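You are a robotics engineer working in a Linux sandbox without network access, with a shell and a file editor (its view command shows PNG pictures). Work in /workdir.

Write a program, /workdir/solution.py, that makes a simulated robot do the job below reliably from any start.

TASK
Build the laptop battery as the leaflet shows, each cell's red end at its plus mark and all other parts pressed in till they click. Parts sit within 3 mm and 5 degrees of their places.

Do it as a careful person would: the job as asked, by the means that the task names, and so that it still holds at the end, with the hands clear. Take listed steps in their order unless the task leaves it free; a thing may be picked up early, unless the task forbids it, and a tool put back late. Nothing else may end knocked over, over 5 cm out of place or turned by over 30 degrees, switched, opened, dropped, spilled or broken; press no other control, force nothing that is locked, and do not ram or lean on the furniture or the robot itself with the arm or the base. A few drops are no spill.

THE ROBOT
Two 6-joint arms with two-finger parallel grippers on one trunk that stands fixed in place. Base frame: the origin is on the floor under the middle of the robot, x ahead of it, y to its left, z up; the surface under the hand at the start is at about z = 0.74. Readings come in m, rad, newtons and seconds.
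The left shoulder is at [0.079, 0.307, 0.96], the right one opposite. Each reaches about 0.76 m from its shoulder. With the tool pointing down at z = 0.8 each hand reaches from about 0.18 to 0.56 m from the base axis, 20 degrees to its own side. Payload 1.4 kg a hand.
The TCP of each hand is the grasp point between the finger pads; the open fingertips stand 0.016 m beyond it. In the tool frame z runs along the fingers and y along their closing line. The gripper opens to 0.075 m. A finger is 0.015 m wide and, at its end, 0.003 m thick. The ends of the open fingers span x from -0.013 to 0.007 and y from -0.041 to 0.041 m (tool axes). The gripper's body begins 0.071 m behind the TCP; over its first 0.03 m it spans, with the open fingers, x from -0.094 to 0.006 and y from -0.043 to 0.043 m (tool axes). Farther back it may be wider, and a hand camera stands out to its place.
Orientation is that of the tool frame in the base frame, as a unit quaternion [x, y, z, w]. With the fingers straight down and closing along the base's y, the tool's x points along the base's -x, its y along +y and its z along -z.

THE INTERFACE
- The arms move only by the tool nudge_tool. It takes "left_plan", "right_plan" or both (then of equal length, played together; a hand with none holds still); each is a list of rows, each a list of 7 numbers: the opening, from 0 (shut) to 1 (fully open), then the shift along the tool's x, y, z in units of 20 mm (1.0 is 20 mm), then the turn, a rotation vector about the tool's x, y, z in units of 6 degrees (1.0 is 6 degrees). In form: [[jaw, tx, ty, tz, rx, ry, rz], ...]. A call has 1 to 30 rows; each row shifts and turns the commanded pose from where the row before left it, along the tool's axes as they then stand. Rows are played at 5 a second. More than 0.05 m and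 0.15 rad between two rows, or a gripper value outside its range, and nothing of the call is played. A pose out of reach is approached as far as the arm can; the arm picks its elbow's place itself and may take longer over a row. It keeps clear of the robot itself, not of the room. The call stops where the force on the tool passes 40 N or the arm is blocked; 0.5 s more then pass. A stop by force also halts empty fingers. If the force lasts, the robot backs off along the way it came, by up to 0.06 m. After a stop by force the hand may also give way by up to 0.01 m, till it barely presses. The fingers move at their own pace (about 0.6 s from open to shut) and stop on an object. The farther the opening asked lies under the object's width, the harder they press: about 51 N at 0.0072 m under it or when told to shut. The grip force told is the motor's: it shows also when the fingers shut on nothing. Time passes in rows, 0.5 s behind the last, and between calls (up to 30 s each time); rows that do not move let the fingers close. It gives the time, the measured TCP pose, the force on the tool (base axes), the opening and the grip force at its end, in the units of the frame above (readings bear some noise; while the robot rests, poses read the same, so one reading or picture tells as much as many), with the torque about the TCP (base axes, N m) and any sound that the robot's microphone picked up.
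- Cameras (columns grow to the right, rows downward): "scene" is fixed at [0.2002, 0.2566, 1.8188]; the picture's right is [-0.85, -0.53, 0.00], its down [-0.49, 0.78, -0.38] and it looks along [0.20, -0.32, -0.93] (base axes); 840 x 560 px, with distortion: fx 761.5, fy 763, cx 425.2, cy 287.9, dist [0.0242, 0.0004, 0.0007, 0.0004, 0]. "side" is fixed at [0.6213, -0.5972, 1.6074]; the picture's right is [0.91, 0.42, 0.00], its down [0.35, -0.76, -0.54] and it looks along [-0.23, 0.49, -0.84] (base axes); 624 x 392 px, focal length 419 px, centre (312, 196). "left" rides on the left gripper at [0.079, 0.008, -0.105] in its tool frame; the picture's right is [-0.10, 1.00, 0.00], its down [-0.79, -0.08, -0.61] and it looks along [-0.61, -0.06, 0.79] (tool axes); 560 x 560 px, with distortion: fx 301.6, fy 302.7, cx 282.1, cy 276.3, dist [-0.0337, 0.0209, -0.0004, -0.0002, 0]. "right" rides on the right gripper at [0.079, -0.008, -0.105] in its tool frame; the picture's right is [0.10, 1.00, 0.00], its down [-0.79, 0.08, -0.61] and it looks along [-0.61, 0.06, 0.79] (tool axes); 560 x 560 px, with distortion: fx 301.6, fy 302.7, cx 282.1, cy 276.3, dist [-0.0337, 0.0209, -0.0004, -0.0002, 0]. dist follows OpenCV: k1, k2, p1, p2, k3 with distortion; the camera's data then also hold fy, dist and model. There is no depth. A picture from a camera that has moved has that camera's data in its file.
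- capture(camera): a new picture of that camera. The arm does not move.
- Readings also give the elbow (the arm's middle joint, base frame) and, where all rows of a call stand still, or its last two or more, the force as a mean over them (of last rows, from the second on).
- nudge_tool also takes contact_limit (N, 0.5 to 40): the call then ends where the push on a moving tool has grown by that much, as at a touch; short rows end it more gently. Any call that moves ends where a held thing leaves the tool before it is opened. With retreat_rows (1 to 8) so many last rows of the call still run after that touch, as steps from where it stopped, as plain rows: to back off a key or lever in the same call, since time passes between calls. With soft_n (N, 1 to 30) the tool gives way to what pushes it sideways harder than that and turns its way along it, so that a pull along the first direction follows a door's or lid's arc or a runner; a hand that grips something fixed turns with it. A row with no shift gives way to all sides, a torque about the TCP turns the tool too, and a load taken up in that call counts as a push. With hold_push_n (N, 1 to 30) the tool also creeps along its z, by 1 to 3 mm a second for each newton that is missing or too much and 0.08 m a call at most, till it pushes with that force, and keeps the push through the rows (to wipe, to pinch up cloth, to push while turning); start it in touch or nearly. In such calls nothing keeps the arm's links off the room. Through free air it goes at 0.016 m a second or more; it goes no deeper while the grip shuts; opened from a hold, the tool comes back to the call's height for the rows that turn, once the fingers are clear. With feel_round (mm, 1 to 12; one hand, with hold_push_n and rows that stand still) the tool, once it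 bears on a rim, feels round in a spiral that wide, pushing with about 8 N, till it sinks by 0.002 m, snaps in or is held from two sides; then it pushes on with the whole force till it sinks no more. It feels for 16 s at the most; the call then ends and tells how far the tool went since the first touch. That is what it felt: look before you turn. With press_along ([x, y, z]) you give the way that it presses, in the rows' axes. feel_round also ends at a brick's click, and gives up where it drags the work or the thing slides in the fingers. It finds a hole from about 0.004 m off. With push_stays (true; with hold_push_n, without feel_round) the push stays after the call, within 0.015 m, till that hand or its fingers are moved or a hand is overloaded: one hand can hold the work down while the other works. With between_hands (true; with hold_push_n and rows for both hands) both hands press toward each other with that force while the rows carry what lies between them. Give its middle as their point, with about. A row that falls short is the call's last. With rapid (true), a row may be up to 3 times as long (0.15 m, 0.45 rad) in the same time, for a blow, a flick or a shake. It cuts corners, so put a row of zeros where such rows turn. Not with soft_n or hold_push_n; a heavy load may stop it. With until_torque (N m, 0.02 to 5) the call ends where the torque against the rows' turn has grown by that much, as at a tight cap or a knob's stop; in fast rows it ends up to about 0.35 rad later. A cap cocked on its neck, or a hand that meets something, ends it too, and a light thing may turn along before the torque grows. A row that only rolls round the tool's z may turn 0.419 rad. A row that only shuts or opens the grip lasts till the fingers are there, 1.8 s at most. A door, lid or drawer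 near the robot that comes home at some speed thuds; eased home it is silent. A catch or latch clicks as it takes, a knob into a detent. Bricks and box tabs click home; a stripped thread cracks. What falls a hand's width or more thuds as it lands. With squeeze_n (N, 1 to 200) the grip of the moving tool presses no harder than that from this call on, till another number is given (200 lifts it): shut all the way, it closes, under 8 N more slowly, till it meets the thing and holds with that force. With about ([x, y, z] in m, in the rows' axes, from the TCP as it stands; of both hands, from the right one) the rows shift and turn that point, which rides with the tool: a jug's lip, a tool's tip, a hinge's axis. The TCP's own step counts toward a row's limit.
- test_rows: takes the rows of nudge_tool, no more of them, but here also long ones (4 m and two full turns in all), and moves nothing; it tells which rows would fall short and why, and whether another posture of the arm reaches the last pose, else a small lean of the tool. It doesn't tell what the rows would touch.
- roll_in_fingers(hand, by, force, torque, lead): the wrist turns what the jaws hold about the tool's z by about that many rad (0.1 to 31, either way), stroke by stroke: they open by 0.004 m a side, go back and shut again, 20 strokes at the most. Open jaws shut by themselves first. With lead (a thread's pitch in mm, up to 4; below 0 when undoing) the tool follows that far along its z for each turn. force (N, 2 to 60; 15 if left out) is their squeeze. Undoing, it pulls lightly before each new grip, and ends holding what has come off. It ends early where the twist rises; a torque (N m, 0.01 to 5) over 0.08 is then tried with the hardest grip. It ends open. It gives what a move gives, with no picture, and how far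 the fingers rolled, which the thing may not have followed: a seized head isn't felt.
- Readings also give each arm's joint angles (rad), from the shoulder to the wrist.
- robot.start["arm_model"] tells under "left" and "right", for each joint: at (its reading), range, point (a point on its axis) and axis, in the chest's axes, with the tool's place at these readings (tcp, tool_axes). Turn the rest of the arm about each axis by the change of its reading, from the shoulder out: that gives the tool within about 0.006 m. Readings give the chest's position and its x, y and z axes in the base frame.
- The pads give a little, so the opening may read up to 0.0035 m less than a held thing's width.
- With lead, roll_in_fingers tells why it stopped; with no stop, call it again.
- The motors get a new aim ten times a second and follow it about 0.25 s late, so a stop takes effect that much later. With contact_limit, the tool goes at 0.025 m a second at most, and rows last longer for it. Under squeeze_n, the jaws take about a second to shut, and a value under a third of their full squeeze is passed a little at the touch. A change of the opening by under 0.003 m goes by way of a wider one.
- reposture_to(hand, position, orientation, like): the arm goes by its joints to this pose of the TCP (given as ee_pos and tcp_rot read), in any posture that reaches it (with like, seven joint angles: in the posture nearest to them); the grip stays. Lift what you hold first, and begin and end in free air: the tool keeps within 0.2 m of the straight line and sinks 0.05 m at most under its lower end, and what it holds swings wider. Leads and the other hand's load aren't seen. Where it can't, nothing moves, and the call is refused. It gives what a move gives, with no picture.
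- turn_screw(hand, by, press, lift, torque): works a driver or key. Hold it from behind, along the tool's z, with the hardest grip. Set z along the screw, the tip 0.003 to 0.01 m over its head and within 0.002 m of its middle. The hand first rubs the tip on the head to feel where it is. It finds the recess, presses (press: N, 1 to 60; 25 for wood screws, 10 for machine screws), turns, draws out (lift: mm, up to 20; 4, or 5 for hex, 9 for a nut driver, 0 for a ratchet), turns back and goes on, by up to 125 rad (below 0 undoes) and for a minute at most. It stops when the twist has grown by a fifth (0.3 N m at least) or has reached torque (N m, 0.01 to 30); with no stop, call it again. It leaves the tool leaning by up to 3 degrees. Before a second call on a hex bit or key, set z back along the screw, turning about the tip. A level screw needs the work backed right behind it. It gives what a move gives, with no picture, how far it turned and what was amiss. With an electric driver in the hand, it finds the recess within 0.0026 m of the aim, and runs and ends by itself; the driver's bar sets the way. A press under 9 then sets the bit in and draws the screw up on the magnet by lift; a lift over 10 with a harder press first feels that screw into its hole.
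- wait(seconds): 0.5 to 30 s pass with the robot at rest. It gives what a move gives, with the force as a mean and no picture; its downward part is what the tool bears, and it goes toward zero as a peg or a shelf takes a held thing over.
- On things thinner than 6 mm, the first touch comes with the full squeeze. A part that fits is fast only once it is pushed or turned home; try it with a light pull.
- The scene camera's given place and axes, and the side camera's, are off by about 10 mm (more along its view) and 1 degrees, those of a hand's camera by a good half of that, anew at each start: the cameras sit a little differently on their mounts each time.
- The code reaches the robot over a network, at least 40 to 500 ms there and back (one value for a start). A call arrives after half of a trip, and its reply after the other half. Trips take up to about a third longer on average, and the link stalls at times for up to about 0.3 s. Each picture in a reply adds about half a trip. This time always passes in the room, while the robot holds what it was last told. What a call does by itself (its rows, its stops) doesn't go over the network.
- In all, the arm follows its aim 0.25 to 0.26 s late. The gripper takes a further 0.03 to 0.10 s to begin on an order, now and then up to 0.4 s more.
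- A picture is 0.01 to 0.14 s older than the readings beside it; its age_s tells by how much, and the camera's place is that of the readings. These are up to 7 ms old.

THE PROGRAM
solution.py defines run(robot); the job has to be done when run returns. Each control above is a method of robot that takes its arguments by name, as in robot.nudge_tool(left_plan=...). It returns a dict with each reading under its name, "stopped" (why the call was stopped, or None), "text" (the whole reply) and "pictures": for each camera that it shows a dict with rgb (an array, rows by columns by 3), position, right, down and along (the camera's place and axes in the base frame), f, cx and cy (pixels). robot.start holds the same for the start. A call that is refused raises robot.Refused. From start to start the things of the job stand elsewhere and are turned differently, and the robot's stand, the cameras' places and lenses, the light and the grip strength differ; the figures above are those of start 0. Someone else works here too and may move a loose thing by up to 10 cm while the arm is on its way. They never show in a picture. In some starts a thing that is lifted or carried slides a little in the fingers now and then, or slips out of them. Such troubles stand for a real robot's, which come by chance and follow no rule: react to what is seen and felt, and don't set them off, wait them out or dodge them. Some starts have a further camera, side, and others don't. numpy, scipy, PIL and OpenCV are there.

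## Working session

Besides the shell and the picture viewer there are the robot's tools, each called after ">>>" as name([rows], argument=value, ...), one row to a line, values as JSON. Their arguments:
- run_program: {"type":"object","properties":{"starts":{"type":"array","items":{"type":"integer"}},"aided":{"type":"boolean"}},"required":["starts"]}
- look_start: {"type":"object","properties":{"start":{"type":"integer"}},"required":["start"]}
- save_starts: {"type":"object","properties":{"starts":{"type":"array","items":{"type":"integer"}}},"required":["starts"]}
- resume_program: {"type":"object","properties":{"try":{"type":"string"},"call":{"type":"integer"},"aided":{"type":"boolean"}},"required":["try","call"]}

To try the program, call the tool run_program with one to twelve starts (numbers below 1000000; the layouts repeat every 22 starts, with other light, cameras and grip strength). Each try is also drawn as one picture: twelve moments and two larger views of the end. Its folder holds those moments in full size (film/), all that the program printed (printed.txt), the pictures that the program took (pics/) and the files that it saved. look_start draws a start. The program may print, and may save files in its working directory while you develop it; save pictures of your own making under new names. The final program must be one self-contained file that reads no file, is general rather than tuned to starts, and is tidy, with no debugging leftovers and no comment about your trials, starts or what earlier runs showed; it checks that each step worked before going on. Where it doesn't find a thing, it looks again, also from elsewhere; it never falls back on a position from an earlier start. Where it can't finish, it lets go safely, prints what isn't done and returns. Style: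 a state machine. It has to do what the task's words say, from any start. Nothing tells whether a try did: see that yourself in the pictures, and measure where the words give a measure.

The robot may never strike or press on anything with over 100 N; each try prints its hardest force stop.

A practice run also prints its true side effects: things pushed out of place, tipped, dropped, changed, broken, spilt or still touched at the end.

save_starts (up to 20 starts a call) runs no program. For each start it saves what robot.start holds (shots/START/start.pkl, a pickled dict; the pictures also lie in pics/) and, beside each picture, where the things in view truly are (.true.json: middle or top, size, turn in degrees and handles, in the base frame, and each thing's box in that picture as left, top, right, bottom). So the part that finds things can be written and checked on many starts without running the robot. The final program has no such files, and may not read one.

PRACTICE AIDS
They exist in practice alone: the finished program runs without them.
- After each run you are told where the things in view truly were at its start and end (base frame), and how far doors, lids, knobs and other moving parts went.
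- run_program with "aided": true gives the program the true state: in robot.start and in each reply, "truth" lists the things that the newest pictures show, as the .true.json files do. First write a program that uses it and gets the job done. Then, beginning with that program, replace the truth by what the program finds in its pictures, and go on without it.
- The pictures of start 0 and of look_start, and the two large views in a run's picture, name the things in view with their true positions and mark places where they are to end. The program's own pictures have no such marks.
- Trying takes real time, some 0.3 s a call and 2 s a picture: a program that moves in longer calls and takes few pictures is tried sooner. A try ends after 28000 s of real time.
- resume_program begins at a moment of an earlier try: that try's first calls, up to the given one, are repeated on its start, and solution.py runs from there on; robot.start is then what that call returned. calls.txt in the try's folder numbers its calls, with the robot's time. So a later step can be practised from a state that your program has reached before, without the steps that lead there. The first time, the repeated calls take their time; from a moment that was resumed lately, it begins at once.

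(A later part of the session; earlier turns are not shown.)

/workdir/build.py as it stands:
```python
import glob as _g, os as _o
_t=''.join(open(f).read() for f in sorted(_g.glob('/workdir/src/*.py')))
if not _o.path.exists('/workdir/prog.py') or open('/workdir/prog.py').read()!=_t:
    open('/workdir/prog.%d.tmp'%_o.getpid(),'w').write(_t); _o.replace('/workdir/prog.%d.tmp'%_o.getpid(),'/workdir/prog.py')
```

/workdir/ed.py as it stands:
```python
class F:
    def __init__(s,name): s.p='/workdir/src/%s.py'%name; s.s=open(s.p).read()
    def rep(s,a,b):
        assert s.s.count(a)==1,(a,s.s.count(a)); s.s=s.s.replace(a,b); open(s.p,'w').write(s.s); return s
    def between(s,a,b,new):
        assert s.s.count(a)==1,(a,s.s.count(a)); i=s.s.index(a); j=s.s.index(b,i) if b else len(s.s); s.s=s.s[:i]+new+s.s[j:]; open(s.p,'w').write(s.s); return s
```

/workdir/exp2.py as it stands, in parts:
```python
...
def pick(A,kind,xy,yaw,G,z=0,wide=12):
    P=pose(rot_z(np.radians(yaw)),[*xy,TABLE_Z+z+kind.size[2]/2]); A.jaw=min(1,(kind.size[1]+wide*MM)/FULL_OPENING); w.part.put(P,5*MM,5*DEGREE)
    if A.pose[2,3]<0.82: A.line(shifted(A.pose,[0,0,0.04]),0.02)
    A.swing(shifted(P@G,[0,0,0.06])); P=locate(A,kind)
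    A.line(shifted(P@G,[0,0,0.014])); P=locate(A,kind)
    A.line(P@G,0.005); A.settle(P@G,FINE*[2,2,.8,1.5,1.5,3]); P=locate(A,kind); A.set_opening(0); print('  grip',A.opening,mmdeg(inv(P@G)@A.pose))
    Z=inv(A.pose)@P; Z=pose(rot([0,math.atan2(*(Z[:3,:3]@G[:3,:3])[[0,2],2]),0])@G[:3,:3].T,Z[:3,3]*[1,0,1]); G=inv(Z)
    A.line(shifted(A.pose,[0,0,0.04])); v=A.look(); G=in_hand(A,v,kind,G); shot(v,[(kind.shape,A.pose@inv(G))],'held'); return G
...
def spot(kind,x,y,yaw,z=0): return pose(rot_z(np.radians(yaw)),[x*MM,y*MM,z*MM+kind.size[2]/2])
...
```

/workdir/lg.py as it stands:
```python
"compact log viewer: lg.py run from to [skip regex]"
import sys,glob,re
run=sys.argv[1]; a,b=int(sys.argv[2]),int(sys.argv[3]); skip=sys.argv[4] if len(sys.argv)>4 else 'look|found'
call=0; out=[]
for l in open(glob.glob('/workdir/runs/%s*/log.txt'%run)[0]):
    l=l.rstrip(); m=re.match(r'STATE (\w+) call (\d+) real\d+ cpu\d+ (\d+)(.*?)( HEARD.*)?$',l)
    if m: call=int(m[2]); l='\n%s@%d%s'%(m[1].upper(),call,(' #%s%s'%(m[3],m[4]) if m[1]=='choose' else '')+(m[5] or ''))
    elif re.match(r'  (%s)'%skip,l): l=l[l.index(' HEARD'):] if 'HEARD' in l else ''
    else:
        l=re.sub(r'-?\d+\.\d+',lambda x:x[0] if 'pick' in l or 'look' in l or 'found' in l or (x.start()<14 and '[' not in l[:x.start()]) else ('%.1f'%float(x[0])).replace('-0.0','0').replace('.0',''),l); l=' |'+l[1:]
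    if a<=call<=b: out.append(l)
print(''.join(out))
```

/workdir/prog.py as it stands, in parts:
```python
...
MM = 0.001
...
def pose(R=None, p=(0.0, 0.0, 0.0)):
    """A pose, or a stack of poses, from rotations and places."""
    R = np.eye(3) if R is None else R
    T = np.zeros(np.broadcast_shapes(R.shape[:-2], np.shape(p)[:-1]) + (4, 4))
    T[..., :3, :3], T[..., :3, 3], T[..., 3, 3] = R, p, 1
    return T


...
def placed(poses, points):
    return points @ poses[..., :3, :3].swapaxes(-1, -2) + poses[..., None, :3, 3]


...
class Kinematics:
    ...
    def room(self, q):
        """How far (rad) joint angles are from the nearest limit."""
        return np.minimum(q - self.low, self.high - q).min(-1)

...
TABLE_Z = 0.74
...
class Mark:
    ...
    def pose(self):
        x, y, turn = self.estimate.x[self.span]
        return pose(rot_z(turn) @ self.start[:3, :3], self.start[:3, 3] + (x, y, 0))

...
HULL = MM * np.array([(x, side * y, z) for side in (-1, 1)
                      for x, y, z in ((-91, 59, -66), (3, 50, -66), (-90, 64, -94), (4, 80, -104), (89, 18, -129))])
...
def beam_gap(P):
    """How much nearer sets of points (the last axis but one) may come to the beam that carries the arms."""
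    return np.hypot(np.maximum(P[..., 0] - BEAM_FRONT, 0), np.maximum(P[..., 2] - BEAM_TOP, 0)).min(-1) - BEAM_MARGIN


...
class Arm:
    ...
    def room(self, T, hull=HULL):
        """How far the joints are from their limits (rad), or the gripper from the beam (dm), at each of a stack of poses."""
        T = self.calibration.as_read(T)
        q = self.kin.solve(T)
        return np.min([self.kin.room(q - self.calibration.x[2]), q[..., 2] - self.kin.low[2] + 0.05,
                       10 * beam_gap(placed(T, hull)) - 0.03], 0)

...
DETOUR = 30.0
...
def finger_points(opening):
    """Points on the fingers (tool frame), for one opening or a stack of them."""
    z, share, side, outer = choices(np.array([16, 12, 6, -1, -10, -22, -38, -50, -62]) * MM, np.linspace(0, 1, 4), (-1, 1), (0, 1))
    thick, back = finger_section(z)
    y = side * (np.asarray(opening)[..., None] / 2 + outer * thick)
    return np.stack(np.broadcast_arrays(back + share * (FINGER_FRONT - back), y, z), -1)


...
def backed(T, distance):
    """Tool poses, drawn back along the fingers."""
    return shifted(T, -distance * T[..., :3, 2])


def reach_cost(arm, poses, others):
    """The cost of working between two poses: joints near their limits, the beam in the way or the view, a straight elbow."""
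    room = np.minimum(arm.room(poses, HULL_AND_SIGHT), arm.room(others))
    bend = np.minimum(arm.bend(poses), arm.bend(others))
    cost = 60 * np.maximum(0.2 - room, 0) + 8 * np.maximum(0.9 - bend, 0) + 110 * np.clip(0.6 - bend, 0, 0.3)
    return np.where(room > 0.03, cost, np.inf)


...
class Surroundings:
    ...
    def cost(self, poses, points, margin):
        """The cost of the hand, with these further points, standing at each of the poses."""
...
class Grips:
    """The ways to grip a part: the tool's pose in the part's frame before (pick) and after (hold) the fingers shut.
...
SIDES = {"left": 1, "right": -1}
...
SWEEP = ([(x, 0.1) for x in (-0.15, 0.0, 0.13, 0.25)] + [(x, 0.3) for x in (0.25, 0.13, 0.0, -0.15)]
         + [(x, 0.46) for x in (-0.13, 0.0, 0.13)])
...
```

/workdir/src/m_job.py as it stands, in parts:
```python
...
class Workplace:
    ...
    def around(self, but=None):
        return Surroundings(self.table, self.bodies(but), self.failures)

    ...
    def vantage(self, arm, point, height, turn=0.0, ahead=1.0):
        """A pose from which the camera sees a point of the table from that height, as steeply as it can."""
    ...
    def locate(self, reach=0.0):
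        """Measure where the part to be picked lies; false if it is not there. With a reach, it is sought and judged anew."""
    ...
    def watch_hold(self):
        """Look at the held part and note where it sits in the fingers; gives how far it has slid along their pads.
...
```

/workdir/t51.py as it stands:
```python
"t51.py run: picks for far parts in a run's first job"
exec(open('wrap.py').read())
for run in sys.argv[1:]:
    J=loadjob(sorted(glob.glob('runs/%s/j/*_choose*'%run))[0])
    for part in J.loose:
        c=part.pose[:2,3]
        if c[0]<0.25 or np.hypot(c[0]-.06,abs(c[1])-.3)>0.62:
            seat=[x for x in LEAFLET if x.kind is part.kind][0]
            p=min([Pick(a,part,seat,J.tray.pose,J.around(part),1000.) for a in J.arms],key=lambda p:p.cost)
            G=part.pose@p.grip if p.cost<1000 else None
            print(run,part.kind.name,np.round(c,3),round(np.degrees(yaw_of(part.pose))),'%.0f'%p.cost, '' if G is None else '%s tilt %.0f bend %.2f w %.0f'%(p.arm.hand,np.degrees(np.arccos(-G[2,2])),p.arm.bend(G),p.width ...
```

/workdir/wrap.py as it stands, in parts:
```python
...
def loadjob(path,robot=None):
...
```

```bash
cd /workdir && export OMP_NUM_THREADS=1 && cat > t52.py <<'E'
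"t52.py run kindword x y: cost breakdown of the best grips"
exec(open('wrap.py').read())
run=sys.argv[1]; J=loadjob(sorted(glob.glob('runs/%s/j/*_choose*'%run))[0])
part=min(J.loose,key=lambda p:np.linalg.norm(p.pose[:2,3]-[float(sys.argv[2]),float(sys.argv[3])]))
g=Grips(part.kind,part.pose); poses=part.pose@g.pick; A=J.around(part)
for arm in J.arms:
    rc=reach_cost(arm,poses,backed(poses,0.05)); 
    rc0=np.where(np.minimum(arm.room(poses),arm.room(backed(poses,.05)))>0.03,0,np.inf)
    for name,r in (('sight',rc),('nosight',rc0)):
        k=np.nonzero(np.isfinite(r))[0]
        if not len(k): print(arm.hand,name,'none'); continue
        risk=A.cost(poses[k],finger_points(g.opening[k]),4*MM); tot=g.cost[k]+r[k]+risk
        for i in np.argsort(tot)[:4]:
            T=poses[k[i]]; f=placed(T[None],finger_points(g.opening[k[i]])); 
            print(arm.hand,name,len(k),'own %.0f reach %.0f risk %.0f'%(g.cost[k[i]],r[k[i]],risk[i]),'z',np.round(T[:3,2],2),'x',np.round(T[:3,0],2),'w',g.width[k[i]],'room %.2f'%arm.room(T),'beam f %.3f'%beam_gap(f)[0],'h %.3f'%J.table.at(J.table.near_heights,placed(T[None],BULK)).max())
E
python t52.py 044_start54 0.18 -0.06;  python t52.py 044_start59 0.18 0.077; python lg.py 044_start54 270 300 "look|share|hold" | head -20
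```

```text
left sight 27 own 92 reach 11 risk 77 z [-0.71 -0.12 -0.69] x [-0.16  0.99  0.  ] w 0.007 room 0.31 beam f 0.002 h 0.000
left sight 27 own 88 reach 9 risk 89 z [-0.65 -0.11 -0.75] x [-0.16  0.99  0.  ] w 0.007 room 0.27 beam f 0.002 h 0.000
left sight 27 own 93 reach 10 risk 87 z [-0.69 -0.22 -0.69] x [-0.24  0.97 -0.07] w 0.007 room 0.33 beam f 0.002 h 0.000
left sight 27 own 99 reach 11 risk 83 z [-0.76 -0.16 -0.63] x [-0.16  0.99 -0.07] w 0.007 room 0.27 beam f 0.002 h 0.000
left nosight 256 own 8 reach 0 risk 5 z [-0.1  -0.01 -0.99] x [-0.99 -0.08  0.1 ] w 0.016 room 0.14 beam f 0.007 h 0.000
left nosight 256 own 10 reach 0 risk 5 z [-0.21 -0.02 -0.98] x [-0.98 -0.08  0.21] w 0.016 room 0.22 beam f 0.007 h 0.000
left nosight 256 own 11 reach 0 risk 5 z [-0.31 -0.02 -0.95] x [-0.95 -0.07  0.31] w 0.016 room 0.30 beam f 0.007 h 0.000
left nosight 256 own 12 reach 0 risk 5 z [-0.1  -0.09 -0.99] x [-0.99 -0.07  0.1 ] w 0.016 room 0.14 beam f 0.007 h 0.000
right sight 141 own 95 reach 8 risk 59 z [-0.73  0.09 -0.68] x [ 0.01 -0.99 -0.14] w 0.007 room 0.28 beam f 0.003 h 0.000
right sight 141 own 95 reach 8 risk 62 z [-0.73  0.09 -0.68] x [-0.01  0.99  0.14] w 0.007 room 0.13 beam f 0.003 h 0.000
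right sight 141 own 93 reach 8 risk 67 z [-0.72 -0.01 -0.69] x [ 0.09 -0.99 -0.07] w 0.007 room 0.20 beam f 0.003 h 0.000
right sight 141 own 100 reach 9 risk 59 z [-0.78  0.18 -0.6 ] x [-0.08 -0.98 -0.19] w 0.007 room 0.31 beam f 0.004 h 0.000
right nosight 293 own 8 reach 0 risk 5 z [-0.1  -0.01 -0.99] x [-0.99 -0.08  0.1 ] w 0.016 room 0.14 beam f 0.007 h 0.000
right nosight 293 own 10 reach 0 risk 5 z [-0.21 -0.02 -0.98] x [-0.98 -0.08  0.21] w 0.016 room 0.22 beam f 0.007 h 0.000
right nosight 293 own 11 reach 0 risk 5 z [-0.31 -0.02 -0.95] x [-0.95 -0.07  0.31] w 0.016 room 0.30 beam f 0.007 h 0.000
right nosight 293 own 12 reach 0 risk 5 z [-0.1  -0.09 -0.99] x [-0.99 -0.07  0.1 ] w 0.016 room 0.13 beam f 0.007 h 0.000
left sight 220 own 45 reach 7 risk 4 z [-0.39  0.32 -0.86] x [-0.55  0.67  0.5 ] w 0.007 room 0.08 beam f 0.009 h 0.000
left sight 220 own 45 reach 7 risk 5 z [-0.39  0.32 -0.86] x [-0.55  0.67  0.5 ] w 0.007 room 0.08 beam f 0.007 h 0.000
left sight 220 own 44 reach 10 risk 4 z [-0.33  0.25 -0.91] x [-0.59  0.7   0.41] w 0.007 room 0.04 beam f 0.009 h 0.000
left sight 220 own 44 reach 10 risk 5 z [-0.33  0.25 -0.91] x [-0.59  0.7   0.41] w 0.007 room 0.04 beam f 0.007 h 0.000
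left nosight 386 own 44 reach 0 risk 4 z [-0.33  0.25 -0.91] x [-0.59  0.7   0.41] w 0.007 room 0.04 beam f 0.009 h 0.000
left nosight 386 own 44 reach 0 risk 5 z [-0.33  0.25 -0.91] x [-0.59  0.7   0.41] w 0.007 room 0.04 beam f 0.007 h 0.000
left nosight 386 own 45 reach 0 risk 4 z [-0.39  0.32 -0.86] x [-0.55  0.67  0.5 ] w 0.007 room 0.08 beam f 0.009 h 0.000
left nosight 386 own 45 reach 0 risk 5 z [-0.39  0.32 -0.86] x [-0.55  0.67  0.5 ] w 0.007 room 0.08 beam f 0.007 h 0.000
right sight 242 own 43 reach 10 risk 4 z [-0.39  0.44 -0.81] x [-0.54  0.6   0.59] w 0.007 room 0.04 beam f 0.009 h 0.000
right sight 242 own 43 reach 10 risk 5 z [-0.39  0.44 -0.81] x [-0.54  0.6   0.59] w 0.007 room 0.04 beam f 0.007 h 0.000
right sight 242 own 45 reach 9 risk 4 z [-0.39  0.32 -0.86] x [-0.55  0.67  0.5 ] w 0.007 room 0.04 beam f 0.009 h 0.000
right sight 242 own 45 reach 9 risk 5 z [-0.39  0.32 -0.86] x [-0.55  0.67  0.5 ] w 0.007 room 0.04 beam f 0.007 h 0.000
right nosight 352 own 43 reach 0 risk 4 z [-0.39  0.44 -0.81] x [-0.54  0.6   0.59] w 0.007 room 0.04 beam f 0.009 h 0.000
right nosight 352 own 43 reach 0 risk 5 z [-0.39  0.44 -0.81] x [-0.54  0.6   0.59] w 0.007 room 0.04 beam f 0.007 h 0.000
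right nosight 352 own 45 reach 0 risk 4 z [-0.39  0.32 -0.86] x [-0.55  0.67  0.5 ] w 0.007 room 0.04 beam f 0.009 h 0.000
right nosight 352 own 45 reach 0 risk 5 z [-0.39  0.32 -0.86] x [-0.55  0.67  0.5 ] w 0.007 room 0.04 beam f 0.007 h 0.000

CHECK@271 | inspect 0.636 [0.4 -0.2 2.1 0.3 -0.8 0.2]
PRESS@272 | tap 6 [-0.3 -0.8 -0.4] HEARD snap | tapped
TICK_OFF@278
CHOOSE@278 #5 connector block | pick left 3.3 direct [0.210 0.044 0.749] yaw 21 tilt 6 toolyaw 21 open 19.0 w 7.0 along -0
APPROACH@278 | locate 0.789 [-0.6 -1 1.8 1.1 0.9 0.3]
GRIP@281 | locate 0.0622 [-0.3 0.1 0.8 1.3 -0.4 -0.8]
SEARCH@284 | found connector block [0.796 0.210 0.043 1.000] [0.078 0.404 0.243 0.000] [0.072 0.212 0.037 0.000]
CHOOSE@288 #5 connector block | pick left 3.3 direct [0.210 0.043 0.749] yaw 21 tilt 6 toolyaw 21 open 19.0 w 7.0 along -0
APPROACH@288 | locate 0.623 [-0.3 0.4 2.1 1.2 1 0.3]
GRIP@290 | locate 0.0516 [-0.2 -0.5 0.6 1.1 -0.3 1.2]
SEARCH@293 | found connector block [0.733 0.210 0.043 1.000] [0.076 0.212 0.037 0.000] [0.065 0.275 0.247 0.000]
CHOOSE@297 #5 connector block | pick left 3.3 direct [0.210 0.043 0.749] yaw 22 tilt 6 toolyaw 22 open 19.0 w 7.0 along 0
APPROACH@297 | locate 0.777 [-0.1 0.3 2 1.6 0.8 -0.1]
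GRIP@299 | locate 0.0357 [-0.3 -0.2 0.7 0.7 -0.4 0.5]
```

```bash
cd /workdir && export OMP_NUM_THREADS=1 && cat > e10.py <<'E'
from ed import F
F('h_arm').rep('''HULL_AND_SIGHT = np.vstack([HULL, MM * np.linspace((69, 0, -105), (15, 0, 20), 8)])
''','''SIGHT = MM * np.linspace((69, 0, -105), (15, 0, 20), 8)
''').rep("def room(self, T, hull=HULL):","def room(self, T):").rep("placed(T, hull)","placed(T, HULL)")
k=F('k_plan')
k.between("def reach_cost(","def table_cost",'''def unsighted(poses):
    """At which poses the beam hides the fingertips from the hand's camera."""
    return beam_gap(placed(poses, SIGHT)) < 6 * MM


def reach_cost(arm, poses, others):
    """The cost of working between two poses: joints near their limits, the beam in the way or the view, a straight elbow."""
    room = np.minimum(arm.room(poses), arm.room(others))
    bend = np.minimum(arm.bend(poses), arm.bend(others))
    cost = 60 * np.maximum(0.2 - room, 0) + 8 * np.maximum(0.9 - bend, 0) + 110 * np.clip(0.6 - bend, 0, 0.3) + 60 * unsighted(poses)
    return np.where(room > 0.03, cost, np.inf)


''')
k.rep('''                self.blind = abs(part.pose[2, 2]) < 0.8 and (poses[best, :3, :3] @ arm.mount[:3, 2])[2] > -0.35
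''','''                grazing = abs(part.pose[2, 2]) < 0.8 and (poses[best, :3, :3] @ arm.mount[:3, 2])[2] > -0.35
                self.blind = grazing or unsighted(poses[best])
''').rep('''at once (direct) or by way of a free spot."""''','''at once (direct) or by way of a free spot.

    It is blind if the part cannot be seen well from where it is gripped."""''')
m=F('m_job')
m.rep("before[:3, 3], 0.13) if pick.blind","before[:3, 3], 0.17) if pick.blind")
m.rep('''        cost = abs(pitch + 10) + 0.2 * abs(roll - turn) + 1e3 * barred
''','''        hidden = beam_gap(np.linspace(point, (poses @ arm.mount)[:, :3, 3], 12, axis=1)) < 0
        cost = abs(pitch + 10) + 0.2 * abs(roll - turn) + 100 * hidden + 1e3 * barred
''')
m.rep('''        slid = self.watch_hold()
        return self.carry if pick.direct''','''        slid = np.inf if pick.blind else self.watch_hold()
        return self.carry if pick.direct''')
m.rep('''        if not self.locate() and not pick.blind:
''','''        if not pick.blind and not self.locate():
''')
E
python e10.py && python build.py && python t51.py 044_start54 044_start58 044_start59; cat > t53.py <<'E'
"vantages of the survey"
exec(open('wrap.py').read())
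for run in sys.argv[1:]:
    J=loadjob(sorted(glob.glob('runs/%s/j/*_choose*'%run))[0]); J.table=None; g=np.r_[J.jig.pose[:2,3],TABLE_Z]
    for arm in J.arms:
        out=[]
        for x,y in SWEEP:
            T=J.vantage(arm,g+(x,SIDES[arm.hand]*y,0),0.28 if y<0.4 else 0.32,ahead=g[0]+0.14)
            out.append('-' if T is None else '%.0f/%.1f'%(np.degrees(np.arccos(-(T@arm.mount)[2,2])),arm.bend(T)))
        print(run,g[:2].round(2),*out)
E
python t53.py 044_start54 044_start55 044_start57 044_start63
```

```text
044_start54 contact plate [ 0.232 -0.03 ] 30 1 right tilt nan bend 1.63 w 5
044_start54 connector block [0.21  0.044] 21 7 left tilt 12 bend 1.91 w 7
044_start54 heat sensor [ 0.181 -0.063] 99 105 left tilt 12 bend 1.45 w 16
044_start54 cell [0.218 0.103] -121 28 right tilt 5 bend 0.85 w 18
044_start58 charge gauge [0.234 0.155] 11 5 left tilt 0 bend 2.24 w 7
044_start58 cell [0.239 0.286] 119 42 left tilt 30 bend 2.01 w 18
044_start59 contact plate [ 0.247 -0.11 ] 50 3 right tilt 0 bend 1.99 w 5
044_start59 contact plate [ 0.242 -0.194] 168 1 right tilt 0 bend 2.26 w 5
044_start59 protection board [0.183 0.077] 107 86 left tilt 30 bend 1.15 w 7
044_start59 cell [0.228 0.353] 151 32 left tilt 6 bend 2.26 w 18
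044_start59 cell [0.201 0.18 ] 56 36 left tilt 13 bend 2.25 w 18
044_start59 locking tab [ 0.249 -0.025] 109 10 right tilt 0 bend 1.99 w 30
044_start54 [0.35 0.04] 27/1.7 27/1.0 42/0.8 62/1.3 62/1.4 37/0.7 27/1.2 27/1.9 27/1.3 32/0.9 47/0.9
044_start54 [0.35 0.04] 28/1.3 33/0.8 47/0.8 57/0.6 57/1.1 38/0.7 28/1.2 28/1.9 28/1.6 33/1.2 42/0.9
044_start55 [ 0.51 -0.04] 33/0.9 48/0.6 63/0.9 73/1.0 68/0.8 58/0.8 43/0.8 28/1.2 33/1.1 43/0.6 58/0.8
044_start55 [ 0.51 -0.04] 27/1.0 42/0.7 57/0.8 67/0.8 67/0.9 52/0.5 37/0.7 27/1.3 32/1.0 47/0.9 57/0.8
044_start57 [0.5  0.05] 28/1.0 43/0.6 58/0.7 68/0.7 68/0.7 58/0.7 43/0.7 28/1.1 43/1.1 53/1.0 63/0.9
044_start57 [0.5  0.05] 33/0.8 48/0.7 58/0.4 68/0.6 68/1.0 53/0.6 38/0.7 28/1.3 33/1.3 43/0.9 53/0.6
044_start63 [0.45 0.07] 28/1.5 33/0.9 48/0.7 63/0.9 63/1.0 48/0.7 33/0.9 28/1.6 33/1.1 43/0.9 53/0.7
044_start63 [0.45 0.07] 38/1.0 48/0.7 58/0.4 68/0.6 68/1.0 53/0.6 43/1.0 28/1.3 33/1.3 43/1.0 53/0.6/workdir/t51.py:11: RuntimeWarning: invalid value encountered in arccos
  print(run,part.kind.name,np.round(c,3),round(np.degrees(yaw_of(part.pose))),'%.0f'%p.cost, '' if G is None else '%s tilt %.0f bend %.2f w %.0f'%(p.arm.hand,np.degrees(np.arccos(-G[2,2])),p.arm.bend(G),p.width*1e3))
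```

```bash
cd /workdir && export OMP_NUM_THREADS=1 && cat > e11.py <<'E'
from ed import F
k=F('k_plan')
k.between("def unsighted(","def table_cost",'''def sight_cost(poses):
    """The cost of the beam coming between the hand's camera and its fingertips; over DETOUR, it hides them."""
    return np.interp(beam_gap(placed(poses, SIGHT)), (5 * MM, 6 * MM, 23 * MM), (2 * DETOUR, 10, 0))


def reach_cost(arm, poses, others):
    """The cost of working between two poses: joints near their limits, the beam in the way or the view, a straight elbow."""
    room = np.minimum(arm.room(poses), arm.room(others))
    bend = np.minimum(arm.bend(poses), arm.bend(others))
    cost = 60 * np.maximum(0.2 - room, 0) + 8 * np.maximum(0.9 - bend, 0) + 110 * np.clip(0.6 - bend, 0, 0.3) + sight_cost(poses)
    return np.where(room > 0.03, cost, np.inf)


''')
k.rep("unsighted(poses[best])","sight_cost(poses[best]) > DETOUR")
E
python e11.py && python build.py && python t51.py 044_start54 044_start58 2>/dev/null; cat sol_wrap.py; ls runs/044_start54/j | head -40 | tr '\n' ' '
```

```text
044_start54 contact plate [ 0.232 -0.03 ] 30 3 right tilt 6 bend 1.50 w 5
044_start54 connector block [0.21  0.044] 21 12 left tilt 18 bend 1.86 w 7
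044_start54 heat sensor [ 0.181 -0.063] 99 105 left tilt 12 bend 1.45 w 16
044_start54 cell [0.218 0.103] -121 28 right tilt 5 bend 0.85 w 18
044_start58 charge gauge [0.234 0.155] 11 15 left tilt 0 bend 2.24 w 7
044_start58 cell [0.239 0.286] 119 42 left tilt 30 bend 2.01 w 18
exec(open('/workdir/wrap.py').read())
0090_choose.pkl 0092_grip.pkl 0103_carry.pkl 0107_insert.pkl 0118_check.pkl 0119_press.pkl 0125_choose.pkl 0129_grip.pkl 0140_carry.pkl 0144_insert.pkl 0156_check.pkl 0157_press.pkl 0163_choose.pkl 0166_grip.pkl 0177_carry.pkl 0181_insert.pkl 0197_check.pkl 0198_press.pkl 0204_choose.pkl 0209_grip.pkl 0220_carry.pkl 0224_insert.pkl 0234_check.pkl 0235_press.pkl 0241_choose.pkl 0244_grip.pkl 0254_carry.pkl 0258_insert.pkl 0271_check.pkl 0272_press.pkl 0278_choose.pkl 0281_grip.pkl 0284_search.pkl 0288_choose.pkl 0290_grip.pkl 0293_search.pkl 0297_choose.pkl 0299_grip.pkl 0302_search.pkl 0306_choose.pkl 
```

>>> run_program(starts=[76,77,79,80,81,73,71,66,67,68], aided=true)

```text
start 76: the program ran to its end; ended at 1313 s after 847 calls; force stops 0; side effects: none; picture: runs/045_start76/film.png
truly, at the start (base frame, m): green cell middle [0.218, 0.112, 0.749], turned -120.0 degrees; green cell middle [0.283, 0.319, 0.752], turned -107.0 degrees; green cell middle [0.334, 0.275, 0.753], turned -90.0 degrees; green cell middle [0.386, 0.234, 0.752], turned 118.0 degrees; green cell middle [0.521, 0.323, 0.749], turned 15.0 degrees; green cell middle [0.513, 0.251, 0.749], turned 79.0 degrees; orange contact plate middle [0.543, 0.182, 0.749], turned 169.0 degrees; orange contact plate middle [0.234, -0.021, 0.749], turned 119.0 degrees; orange contact plate middle [0.592, -0.181, 0.749], turned -82.0 degrees; orange contact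 plate middle [0.536, -0.149, 0.749], turned 154.0 degrees; green protection board middle [0.253, -0.091, 0.748], turned 145.0 degrees; white connector block middle [0.211, 0.052, 0.749], turned -158.0 degrees; blue charge gauge middle [0.349, -0.14, 0.748], turned -94.0 degrees; yellow heat sensor middle [0.183, -0.055, 0.748], turned 99.0 degrees; black battery lid middle [0.469, 0.07, 0.749], turned -91.0 degrees; red locking tab middle [0.299, -0.175, 0.748], turned 150.0 degrees
truly, at the end (base frame, m): green cell middle [0.365, 0.121, 0.758], turned -90.0 degrees; green cell middle [0.365, -0.023, 0.758], turned -90.0 degrees; green cell middle [0.365, 0.049, 0.758], turned -90.0 degrees; green cell middle [0.344, -0.022, 0.758], turned -90.0 degrees; orange contact plate middle [0.355, 0.157, 0.758], turned 90.0 degrees; orange contact plate middle [0.355, -0.058, 0.758], turned 90.0 degrees; orange contact plate middle [0.355, 0.085, 0.758], turned -92.0 degrees; orange contact plate middle [0.355, 0.014, 0.758], turned 90.0 degrees; green protection board middle [0.381, 0.113, 0.757], turned 90.0 degrees; white connector block middle [0.381, 0.043, 0.758], turned 90.0 degrees; blue charge gauge middle [0.381, -0.003, 0.758], turned -90.0 degrees; black battery lid middle [0.36, 0.05, 0.765], turned -90.0 degrees; red locking tab middle [0.36, 0.175, 0.757], turned 89.0 degrees; grey rubber foot middle [0.354, 0.142, 0.776], turned 90.0 degrees; red locking tab middle [0.36, -0.076, 0.757], turned 90.0 degrees; grey rubber foot middle [0.354, -0.042, 0.776], turned 90.0 degrees
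The battery is built.
fitted 19 calls 847 real 1264

start 77: the program ran to its end; ended at 4888 s after 3663 calls; force stops 0; side effects: none; picture: runs/045_start77/film.png
truly, at the start (base frame, m): green cell middle [0.365, 0.028, 0.749], turned -40.0 degrees; green cell middle [0.436, 0.084, 0.749], turned 122.0 degrees; green cell middle [0.454, 0.195, 0.754], turned -151.0 degrees; green cell middle [0.526, 0.175, 0.753], turned -90.0 degrees; green cell middle [0.568, 0.196, 0.753], turned -90.0 degrees; green cell middle [0.63, 0.209, 0.753], turned 59.0 degrees; orange contact plate middle [0.568, -0.12, 0.749], turned 18.0 degrees; orange contact plate middle [0.415, -0.196, 0.749], turned -17.0 degrees; orange contact plate middle [0.461, -0.267, 0.749], turned -87.0 degrees; orange contact plate middle [0.725, -0.183, 0.749], turned 133.0 degrees; green protection board middle [0.339, 0.231, 0.748], turned -158.0 degrees; white connector block middle [0.421, -0.338, 0.749], turned 168.0 degrees; blue charge gauge middle [0.567, -0.245, 0.748], turned 84.0 degrees; yellow heat sensor middle [0.415, -0.12, 0.748], turned 16.0 degrees; black battery lid middle [0.648, -0.005, 0.749], turned -100.0 degrees; red locking tab middle [0.356, -0.137, 0.748], turned -121.0 degrees
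truly, at the end (base frame, m): green cell middle [0.516, -0.121, 0.758], turned -90.0 degrees; green cell middle [0.493, -0.121, 0.758], turned -90.0 degrees; green cell middle [0.515, 0.022, 0.758], turned -90.0 degrees; green cell middle [0.516, -0.049, 0.758], turned -90.0 degrees; green cell middle [0.494, -0.049, 0.758], turned -90.0 degrees; orange contact plate middle [0.504, -0.014, 0.758], turned -90.0 degrees; orange contact plate middle [0.504, -0.085, 0.758], turned -90.0 degrees; orange contact plate middle [0.504, -0.157, 0.758], turned -90.0 degrees; orange contact plate middle [0.504, 0.058, 0.758], turned -90.0 degrees; white connector block middle [0.531, -0.055, 0.758], turned -90.0 degrees; blue charge gauge middle [0.531, -0.101, 0.758], turned 90.0 degrees; yellow heat sensor middle [0.531, -0.139, 0.758], turned -90.0 degrees; black battery lid middle [0.509, -0.049, 0.765], turned -90.0 degrees; red locking tab middle [0.51, -0.175, 0.756], turned -152.0 degrees; grey rubber foot middle [0.683, -0.278, 0.744], turned 100.0 degrees; red locking tab middle [0.422, -0.047, 0.748], turned -90.0 degrees
dev stop
fitted 15 calls 3663 real 5003

start 79: the program ran to its end; ended at 1951 s after 1184 calls; force stops 0; side effects: none; picture: runs/045_start79/film.png
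truly, at the start (base frame, m): green cell middle [0.348, 0.312, 0.749], turned 111.0 degrees; green cell middle [0.412, 0.226, 0.752], turned -66.0 degrees; green cell middle [0.459, 0.34, 0.749], turned 165.0 degrees; green cell middle [0.474, 0.239, 0.752], turned -66.0 degrees; green cell middle [0.568, 0.275, 0.753], turned -90.0 degrees; green cell middle [0.63, 0.346, 0.749], turned -21.0 degrees; orange contact plate middle [0.361, -0.126, 0.749], turned -91.0 degrees; orange contact plate middle [0.747, -0.208, 0.749], turned 18.0 degrees; orange contact plate middle [0.473, -0.133, 0.749], turned 105.0 degrees; orange contact plate middle [0.569, -0.006, 0.749], turned 137.0 degrees; green protection board middle [0.358, -0.247, 0.748], turned -2.0 degrees; white connector block middle [0.429, 0.014, 0.749], turned 73.0 degrees; blue charge gauge middle [0.523, -0.136, 0.748], turned 60.0 degrees; yellow heat sensor middle [0.333, 0.011, 0.748], turned 55.0 degrees; black battery lid middle [0.648, 0.096, 0.749], turned -82.0 degrees; red locking tab middle [0.477, -0.17, 0.748], turned 53.0 degrees
truly, at the end (base frame, m): green cell middle [0.515, 0.051, 0.758], turned -90.0 degrees; green cell middle [0.515, -0.021, 0.758], turned -91.0 degrees; green cell middle [0.494, 0.051, 0.758], turned -91.0 degrees; green cell middle [0.494, -0.021, 0.758], turned -90.0 degrees; green cell middle [0.517, 0.122, 0.758], turned -90.0 degrees; green cell middle [0.494, 0.121, 0.758], turned -90.0 degrees; orange contact plate middle [0.505, 0.014, 0.758], turned -92.0 degrees; orange contact plate middle [0.506, 0.157, 0.758], turned 89.0 degrees; orange contact plate middle [0.504, -0.057, 0.758], turned 89.0 degrees; orange contact plate middle [0.505,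 0.086, 0.758], turned -90.0 degrees; green protection board middle [0.532, 0.114, 0.757], turned 90.0 degrees; white connector block middle [0.532, 0.044, 0.758], turned 89.0 degrees; blue charge gauge middle [0.531, -0.002, 0.758], turned 89.0 degrees; yellow heat sensor middle [0.531, -0.04, 0.758], turned -91.0 degrees; black battery lid middle [0.51, 0.05, 0.765], turned -90.0 degrees; red locking tab middle [0.509, -0.075, 0.757], turned -91.0 degrees
The battery is built.
fitted 19 calls 1184 real 1640

start 80: the program ran to its end; ended at 1577 s after 931 calls; force stops 0; side effects: none; picture: runs/045_start80/film.png
truly, at the start (base frame, m): green cell middle [0.23, 0.293, 0.749], turned 117.0 degrees; green cell middle [0.322, 0.133, 0.749], turned 145.0 degrees; green cell middle [0.365, 0.295, 0.754], turned 144.0 degrees; green cell middle [0.426, 0.275, 0.753], turned -90.0 degrees; green cell middle [0.492, 0.229, 0.752], turned -69.0 degrees; green cell middle [0.541, 0.345, 0.749], turned 63.0 degrees; orange contact plate middle [0.548, -0.224, 0.749], turned 138.0 degrees; orange contact plate middle [0.452, -0.232, 0.749], turned 92.0 degrees; orange contact plate middle [0.483, -0.102, 0.749], turned 76.0 degrees; orange contact plate middle [0.583, -0.003, 0.749], turned -146.0 degrees; green protection board middle [0.385, -0.143, 0.748], turned -165.0 degrees; white connector block middle [0.367, -0.23, 0.749], turned -8.0 degrees; blue charge gauge middle [0.219, 0.161, 0.748], turned 8.0 degrees; yellow heat sensor middle [0.27, 0.209, 0.748], turned -151.0 degrees; black battery lid middle [0.504, 0.055, 0.749], turned -100.0 degrees; red locking tab middle [0.332, 0.011, 0.748], turned 75.0 degrees
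truly, at the end (base frame, m): green cell middle [0.395, 0.123, 0.758], turned -90.0 degrees; green cell middle [0.415, -0.021, 0.758], turned -90.0 degrees; green cell middle [0.417, 0.122, 0.758], turned -90.0 degrees; green cell middle [0.394, -0.02, 0.758], turned -90.0 degrees; green cell middle [0.416, 0.051, 0.758], turned -90.0 degrees; green cell middle [0.394, 0.051, 0.758], turned -91.0 degrees; orange contact plate middle [0.405, 0.086, 0.758], turned 90.0 degrees; orange contact plate middle [0.404, -0.057, 0.758], turned 89.0 degrees; orange contact plate middle [0.405, 0.014, 0.758], turned 89.0 degrees; orange contact plate middle [0.406, 0.157, 0.758], turned -91.0 degrees; green protection board middle [0.432, 0.114, 0.757], turned -90.0 degrees; white connector block middle [0.432, 0.044, 0.758], turned 89.0 degrees; blue charge gauge middle [0.431, -0.002, 0.758], turned -91.0 degrees; yellow heat sensor middle [0.431, -0.04, 0.758], turned 90.0 degrees; black battery lid middle [0.41, 0.05, 0.765], turned -91.0 degrees; red locking tab middle [0.409, -0.075, 0.757], turned 90.0 degrees
The battery is built.
fitted 19 calls 931 real 1447

start 81: the program ran to its end; ended at 1463 s after 962 calls; force stops 0; side effects: none; picture: runs/045_start81/film.png
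truly, at the start (base frame, m): green cell middle [0.236, 0.343, 0.749], turned 149.0 degrees; green cell middle [0.208, 0.17, 0.749], turned 55.0 degrees; green cell middle [0.319, 0.289, 0.754], turned -49.0 degrees; green cell middle [0.376, 0.275, 0.753], turned -90.0 degrees; green cell middle [0.418, 0.275, 0.753], turned -90.0 degrees; green cell middle [0.478, 0.294, 0.754], turned 5.0 degrees; orange contact plate middle [0.48, -0.232, 0.749], turned -79.0 degrees; orange contact plate middle [0.251, -0.124, 0.749], turned -41.0 degrees; orange contact plate middle [0.276, 0.037, 0.749], turned 12.0 degrees; orange contact plate middle [0.245, -0.209, 0.749], turned 78.0 degrees; green protection board middle [0.188, 0.065, 0.748], turned 106.0 degrees; white connector block middle [0.427, -0.168, 0.749], turned -95.0 degrees; blue charge gauge middle [0.32, -0.159, 0.748], turned 173.0 degrees; yellow heat sensor middle [0.278, 0.176, 0.748], turned -99.0 degrees; black battery lid middle [0.508, 0.05, 0.749], turned -69.0 degrees; red locking tab middle [0.272, 0.125, 0.748], turned 41.0 degrees
truly, at the end (base frame, m): green cell middle [0.365, 0.122, 0.758], turned -90.0 degrees; green cell middle [0.344, 0.05, 0.758], turned -90.0 degrees; green cell middle [0.367, -0.022, 0.758], turned -90.0 degrees; orange contact plate middle [0.355, 0.086, 0.758], turned -89.0 degrees; orange contact plate middle [0.355, 0.014, 0.758], turned -90.0 degrees; orange contact plate middle [0.356, -0.057, 0.758], turned 91.0 degrees; orange contact plate middle [0.355, 0.157, 0.758], turned -90.0 degrees; white connector block middle [0.382, 0.044, 0.758], turned -90.0 degrees; blue charge gauge middle [0.382, -0.002, 0.758], turned -90.0 degrees; yellow heat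 sensor middle [0.382, -0.04, 0.758], turned 90.0 degrees; black battery lid middle [0.36, 0.05, 0.765], turned -90.0 degrees; red locking tab middle [0.361, -0.076, 0.757], turned -90.0 degrees; grey rubber foot middle [0.354, -0.042, 0.776], turned 90.0 degrees; red locking tab middle [0.36, 0.175, 0.757], turned 91.0 degrees; grey rubber foot middle [0.354, 0.142, 0.776], turned -91.0 degrees; orange brush cap middle [0.285, -0.425, 0.756], turned 180.0 degrees
The battery is built.
fitted 19 calls 962 real 1391

start 73: the program ran to its end; ended at 2210 s after 685 calls; force stops 0; side effects: none; picture: runs/045_start73/film.png
truly, at the start (base frame, m): green cell middle [0.354, 0.132, 0.751], turned -153.0 degrees; green cell middle [0.435, 0.196, 0.749], turned 144.0 degrees; green cell middle [0.484, 0.125, 0.753], turned -90.0 degrees; green cell middle [0.526, 0.125, 0.753], turned -90.0 degrees; green cell middle [0.517, 0.191, 0.749], turned 177.0 degrees; green cell middle [0.568, 0.13, 0.753], turned -90.0 degrees; orange contact plate middle [0.352, -0.346, 0.749], turned 133.0 degrees; orange contact plate middle [0.385, -0.158, 0.749], turned 18.0 degrees; orange contact plate middle [0.448, -0.017, 0.749], turned 151.0 degrees; orange contact plate middle [0.765, -0.336, 0.749], turned 15.0 degrees; green protection board middle [0.344, -0.022, 0.748], turned 88.0 degrees; white connector block middle [0.441, -0.278, 0.749], turned -127.0 degrees; blue charge gauge middle [0.341, -0.277, 0.748], turned 85.0 degrees; yellow heat sensor middle [0.377, 0.073, 0.748], turned 51.0 degrees; black battery lid middle [0.63, -0.065, 0.749], turned -90.0 degrees; red locking tab middle [0.505, -0.306, 0.748], turned 38.0 degrees
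truly, at the end (base frame, m): green cell middle [0.354, 0.132, 0.751], turned -153.0 degrees; green cell middle [0.435, 0.196, 0.749], turned 144.0 degrees; green cell middle [0.484, 0.125, 0.753], turned -90.0 degrees; green cell middle [0.526, 0.125, 0.753], turned -90.0 degrees; green cell middle [0.517, 0.191, 0.749], turned 177.0 degrees; green cell middle [0.568, 0.13, 0.753], turned -90.0 degrees; orange contact plate middle [0.505, -0.208, 0.758], turned 90.0 degrees; orange contact plate middle [0.505, -0.137, 0.758], turned 90.0 degrees; orange contact plate middle [0.505, -0.065, 0.758], turned 90.0 degrees; orange contact plate middle [0.77, -0.335, 0.742], turned 16.0 degrees; green protection board middle [0.344, -0.022, 0.748], turned 88.0 degrees; white connector block middle [0.441, -0.278, 0.749], turned -127.0 degrees; blue charge gauge middle [0.341, -0.277, 0.748], turned 85.0 degrees; yellow heat sensor middle [0.377, 0.073, 0.748], turned 51.0 degrees; black battery lid middle [0.63, -0.065, 0.749], turned -90.0 degrees; red locking tab middle [0.505, -0.306, 0.748], turned 38.0 degrees
Giving up: the contact plate would not go in.
Not done: contact plate, protection board, connector block, charge gauge, heat sensor, cell, cell, cell, cell, cell, cell, lid, locking tab, locking tab, grey pad, grey pad
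fitted 3 calls 685 real 2480

start 71: the program ran to its end; ended at 2919 s after 1183 calls; force stops 0; side effects: none; picture: runs/045_start71/film.png
truly, at the start (base frame, m): green cell middle [0.374, 0.241, 0.749], turned 39.0 degrees; green cell middle [0.442, 0.175, 0.753], turned -90.0 degrees; green cell middle [0.484, 0.175, 0.753], turned -90.0 degrees; green cell middle [0.526, 0.175, 0.753], turned -90.0 degrees; green cell middle [0.592, 0.144, 0.753], turned -123.0 degrees; green cell middle [0.695, 0.224, 0.749], turned 2.0 degrees; orange contact plate middle [0.551, -0.25, 0.749], turned -176.0 degrees; orange contact plate middle [0.559, -0.303, 0.749], turned -101.0 degrees; orange contact plate middle [0.36, -0.265, 0.749], turned 178.0 degrees; orange contact plate middle [0.695, -0.187, 0.749], turned 179.0 degrees; green protection board middle [0.472, -0.3, 0.748], turned 60.0 degrees; white connector block middle [0.416, -0.014, 0.749], turned 71.0 degrees; blue charge gauge middle [0.715, -0.287, 0.748], turned -21.0 degrees; yellow heat sensor middle [0.325, -0.141, 0.748], turned 105.0 degrees; black battery lid middle [0.63, -0.015, 0.749], turned -90.0 degrees; red locking tab middle [0.572, -0.103, 0.748], turned 152.0 degrees
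truly, at the end (base frame, m): green cell middle [0.493, -0.121, 0.758], turned -90.0 degrees; green cell middle [0.515, -0.05, 0.758], turned -90.0 degrees; green cell middle [0.515, -0.122, 0.758], turned -90.0 degrees; green cell middle [0.494, -0.051, 0.758], turned -90.0 degrees; green cell middle [0.517, 0.021, 0.758], turned -90.0 degrees; green cell middle [0.494, 0.02, 0.758], turned -90.0 degrees; orange contact plate middle [0.505, -0.015, 0.758], turned -91.0 degrees; orange contact plate middle [0.505, -0.086, 0.758], turned -92.0 degrees; orange contact plate middle [0.504, -0.158, 0.758], turned -90.0 degrees; orange contact plate middle [0.505, 0.057, 0.758], turned -91.0 degrees; green protection board middle [0.532, 0.013, 0.757], turned 89.0 degrees; white connector block middle [0.531, -0.057, 0.758], turned -90.0 degrees; blue charge gauge middle [0.531, -0.103, 0.758], turned 90.0 degrees; yellow heat sensor middle [0.531, -0.141, 0.758], turned 90.0 degrees; black battery lid middle [0.543, -0.056, 0.761], turned -96.0 degrees; red locking tab middle [0.582, -0.105, 0.748], turned 173.0 degrees
Giving up: the lid would not go in.
Not done: lid, locking tab, locking tab, grey pad, grey pad
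fitted 14 calls 1183 real 2629

start 66: the program ran to its end; ended at 3461 s after 1350 calls; force stops 0; side effects: none; picture: runs/045_start66/film.png
truly, at the start (base frame, m): green cell middle [0.304, 0.064, 0.749], turned 171.0 degrees; green cell middle [0.314, -0.044, 0.749], turned -85.0 degrees; green cell middle [0.434, 0.125, 0.753], turned -90.0 degrees; green cell middle [0.476, 0.125, 0.753], turned -90.0 degrees; green cell middle [0.518, 0.125, 0.753], turned -90.0 degrees; green cell middle [0.683, 0.191, 0.749], turned 89.0 degrees; orange contact plate middle [0.373, -0.202, 0.749], turned 42.0 degrees; orange contact plate middle [0.392, -0.037, 0.749], turned 162.0 degrees; orange contact plate middle [0.542, -0.192, 0.749], turned 68.0 degrees; orange contact plate middle [0.317, -0.175, 0.749], turned 106.0 degrees; green protection board middle [0.506, -0.289, 0.748], turned 63.0 degrees; white connector block middle [0.528, -0.008, 0.749], turned -97.0 degrees; blue charge gauge middle [0.392, -0.277, 0.748], turned -4.0 degrees; yellow heat sensor middle [0.507, 0.188, 0.748], turned -55.0 degrees; black battery lid middle [0.594, -0.05, 0.749], turned -87.0 degrees; red locking tab middle [0.287, -0.219, 0.748], turned 129.0 degrees
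truly, at the end (base frame, m): green cell middle [0.465, -0.172, 0.758], turned -90.0 degrees; green cell middle [0.465, -0.1, 0.758], turned -90.0 degrees; green cell middle [0.444, -0.1, 0.758], turned -89.0 degrees; green cell middle [0.465, -0.029, 0.758], turned -90.0 degrees; green cell middle [0.443, -0.028, 0.758], turned -90.0 degrees; orange contact plate middle [0.454, -0.064, 0.758], turned -90.0 degrees; orange contact plate middle [0.455, -0.135, 0.758], turned 90.0 degrees; orange contact plate middle [0.454, 0.008, 0.758], turned 90.0 degrees; orange contact plate middle [0.455, -0.207, 0.758], turned 90.0 degrees; green protection board middle [0.481, -0.036, 0.757], turned 90.0 degrees; white connector block middle [0.481, -0.106, 0.758], turned -90.0 degrees; blue charge gauge middle [0.482, -0.152, 0.758], turned 90.0 degrees; black battery lid middle [0.46, -0.099, 0.765], turned -90.0 degrees; red locking tab middle [0.46, -0.225, 0.757], turned 90.0 degrees; grey rubber foot middle [0.453, -0.007, 0.776], turned 87.0 degrees; red locking tab middle [0.459, 0.026, 0.757], turned -90.0 degrees
The battery is built.
fitted 19 calls 1350 real 3239

start 67: the program ran to its end; ended at 1236 s after 783 calls; force stops 0; side effects: none; picture: runs/045_start67/film.png
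truly, at the start (base frame, m): green cell middle [0.25, 0.07, 0.749], turned -178.0 degrees; green cell middle [0.268, 0.245, 0.749], turned -125.0 degrees; green cell middle [0.331, 0.218, 0.752], turned -84.0 degrees; green cell middle [0.376, 0.175, 0.753], turned -90.0 degrees; green cell middle [0.418, 0.175, 0.753], turned -90.0 degrees; green cell middle [0.531, 0.207, 0.749], turned -29.0 degrees; orange contact plate middle [0.536, -0.22, 0.749], turned 80.0 degrees; orange contact plate middle [0.336, -0.25, 0.749], turned 94.0 degrees; orange contact plate middle [0.284, -0.215, 0.749], turned 114.0 degrees; orange contact plate middle [0.417, -0.335, 0.749], turned -51.0 degrees; green protection board middle [0.202, -0.145, 0.748], turned 53.0 degrees; white connector block middle [0.357, -0.295, 0.749], turned -8.0 degrees; blue charge gauge middle [0.276, 0.032, 0.748], turned 155.0 degrees; yellow heat sensor middle [0.293, -0.172, 0.748], turned -6.0 degrees; black battery lid middle [0.519, -0.016, 0.749], turned -84.0 degrees; red locking tab middle [0.283, -0.277, 0.748], turned -39.0 degrees
truly, at the end (base frame, m): green cell middle [0.365, -0.123, 0.758], turned -90.0 degrees; green cell middle [0.344, 0.02, 0.758], turned -90.0 degrees; green cell middle [0.366, -0.05, 0.758], turned -90.0 degrees; green cell middle [0.344, -0.123, 0.758], turned -90.0 degrees; green cell middle [0.366, 0.021, 0.758], turned -90.0 degrees; orange contact plate middle [0.356, 0.057, 0.758], turned 88.0 degrees; orange contact plate middle [0.355, -0.086, 0.758], turned 90.0 degrees; orange contact plate middle [0.355, -0.015, 0.758], turned 90.0 degrees; orange contact plate middle [0.354, -0.158, 0.758], turned -90.0 degrees; green protection board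 middle [0.382, 0.013, 0.757], turned 90.0 degrees; white connector block middle [0.382, -0.057, 0.758], turned 89.0 degrees; blue charge gauge middle [0.381, -0.103, 0.758], turned -90.0 degrees; yellow heat sensor middle [0.381, -0.141, 0.758], turned 90.0 degrees; black battery lid middle [0.36, -0.05, 0.765], turned -90.0 degrees; red locking tab middle [0.361, 0.075, 0.757], turned 90.0 degrees; grey rubber foot middle [0.355, 0.042, 0.776], turned 90.0 degrees
The battery is built.
fitted 19 calls 783 real 1207

start 68: the program ran to its end; ended at 2149 s after 1311 calls; force stops 0; side effects: none; picture: runs/045_start68/film.png
truly, at the start (base frame, m): green cell middle [0.251, 0.184, 0.749], turned -176.0 degrees; green cell middle [0.298, 0.257, 0.753], turned -75.0 degrees; green cell middle [0.364, 0.33, 0.749], turned 180.0 degrees; green cell middle [0.428, 0.185, 0.753], turned 119.0 degrees; green cell middle [0.544, 0.179, 0.749], turned 174.0 degrees; green cell middle [0.613, 0.24, 0.749], turned 138.0 degrees; orange contact plate middle [0.539, -0.177, 0.753], turned -76.0 degrees; orange contact plate middle [0.416, -0.23, 0.749], turned 74.0 degrees; orange contact plate middle [0.31, -0.042, 0.749], turned -10.0 degrees; orange contact plate middle [0.338, -0.144, 0.749], turned 159.0 degrees; green protection board middle [0.3, 0.106, 0.748], turned -47.0 degrees; white connector block middle [0.257, -0.063, 0.749], turned 170.0 degrees; blue charge gauge middle [0.242, 0.081, 0.748], turned 101.0 degrees; yellow heat sensor middle [0.382, 0.157, 0.748], turned 158.0 degrees; black battery lid middle [0.57, 0.021, 0.749], turned -89.0 degrees; red locking tab middle [0.261, -0.117, 0.748], turned 97.0 degrees
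truly, at the end (base frame, m): green cell middle [0.251, 0.184, 0.749], turned -176.0 degrees; green cell middle [0.323, -0.002, 0.749], turned -90.0 degrees; green cell middle [0.364, 0.33, 0.749], turned 180.0 degrees; green cell middle [0.416, -0.072, 0.758], turned -90.0 degrees; green cell middle [0.544, 0.179, 0.749], turned 174.0 degrees; green cell middle [0.613, 0.24, 0.749], turned 138.0 degrees; orange contact plate middle [0.405, 0.107, 0.758], turned -90.0 degrees; orange contact plate middle [0.405, -0.036, 0.758], turned 91.0 degrees; orange contact plate middle [0.406, -0.107, 0.758], turned -89.0 degrees; orange contact plate middle [0.405, 0.036, 0.758], turned 90.0 degrees; green protection board middle [0.432, 0.064, 0.757], turned -90.0 degrees; white connector block middle [0.432, -0.006, 0.758], turned 90.0 degrees; blue charge gauge middle [0.432, -0.052, 0.758], turned 90.0 degrees; yellow heat sensor middle [0.432, -0.09, 0.758], turned 91.0 degrees; black battery lid middle [0.57, 0.021, 0.749], turned -89.0 degrees; red locking tab middle [0.261, -0.117, 0.748], turned 97.0 degrees
Giving up: the cell would not go in.
Not done: cell, cell, cell, cell, cell, lid, locking tab, locking tab, grey pad, grey pad
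fitted 9 calls 1311 real 1866
```

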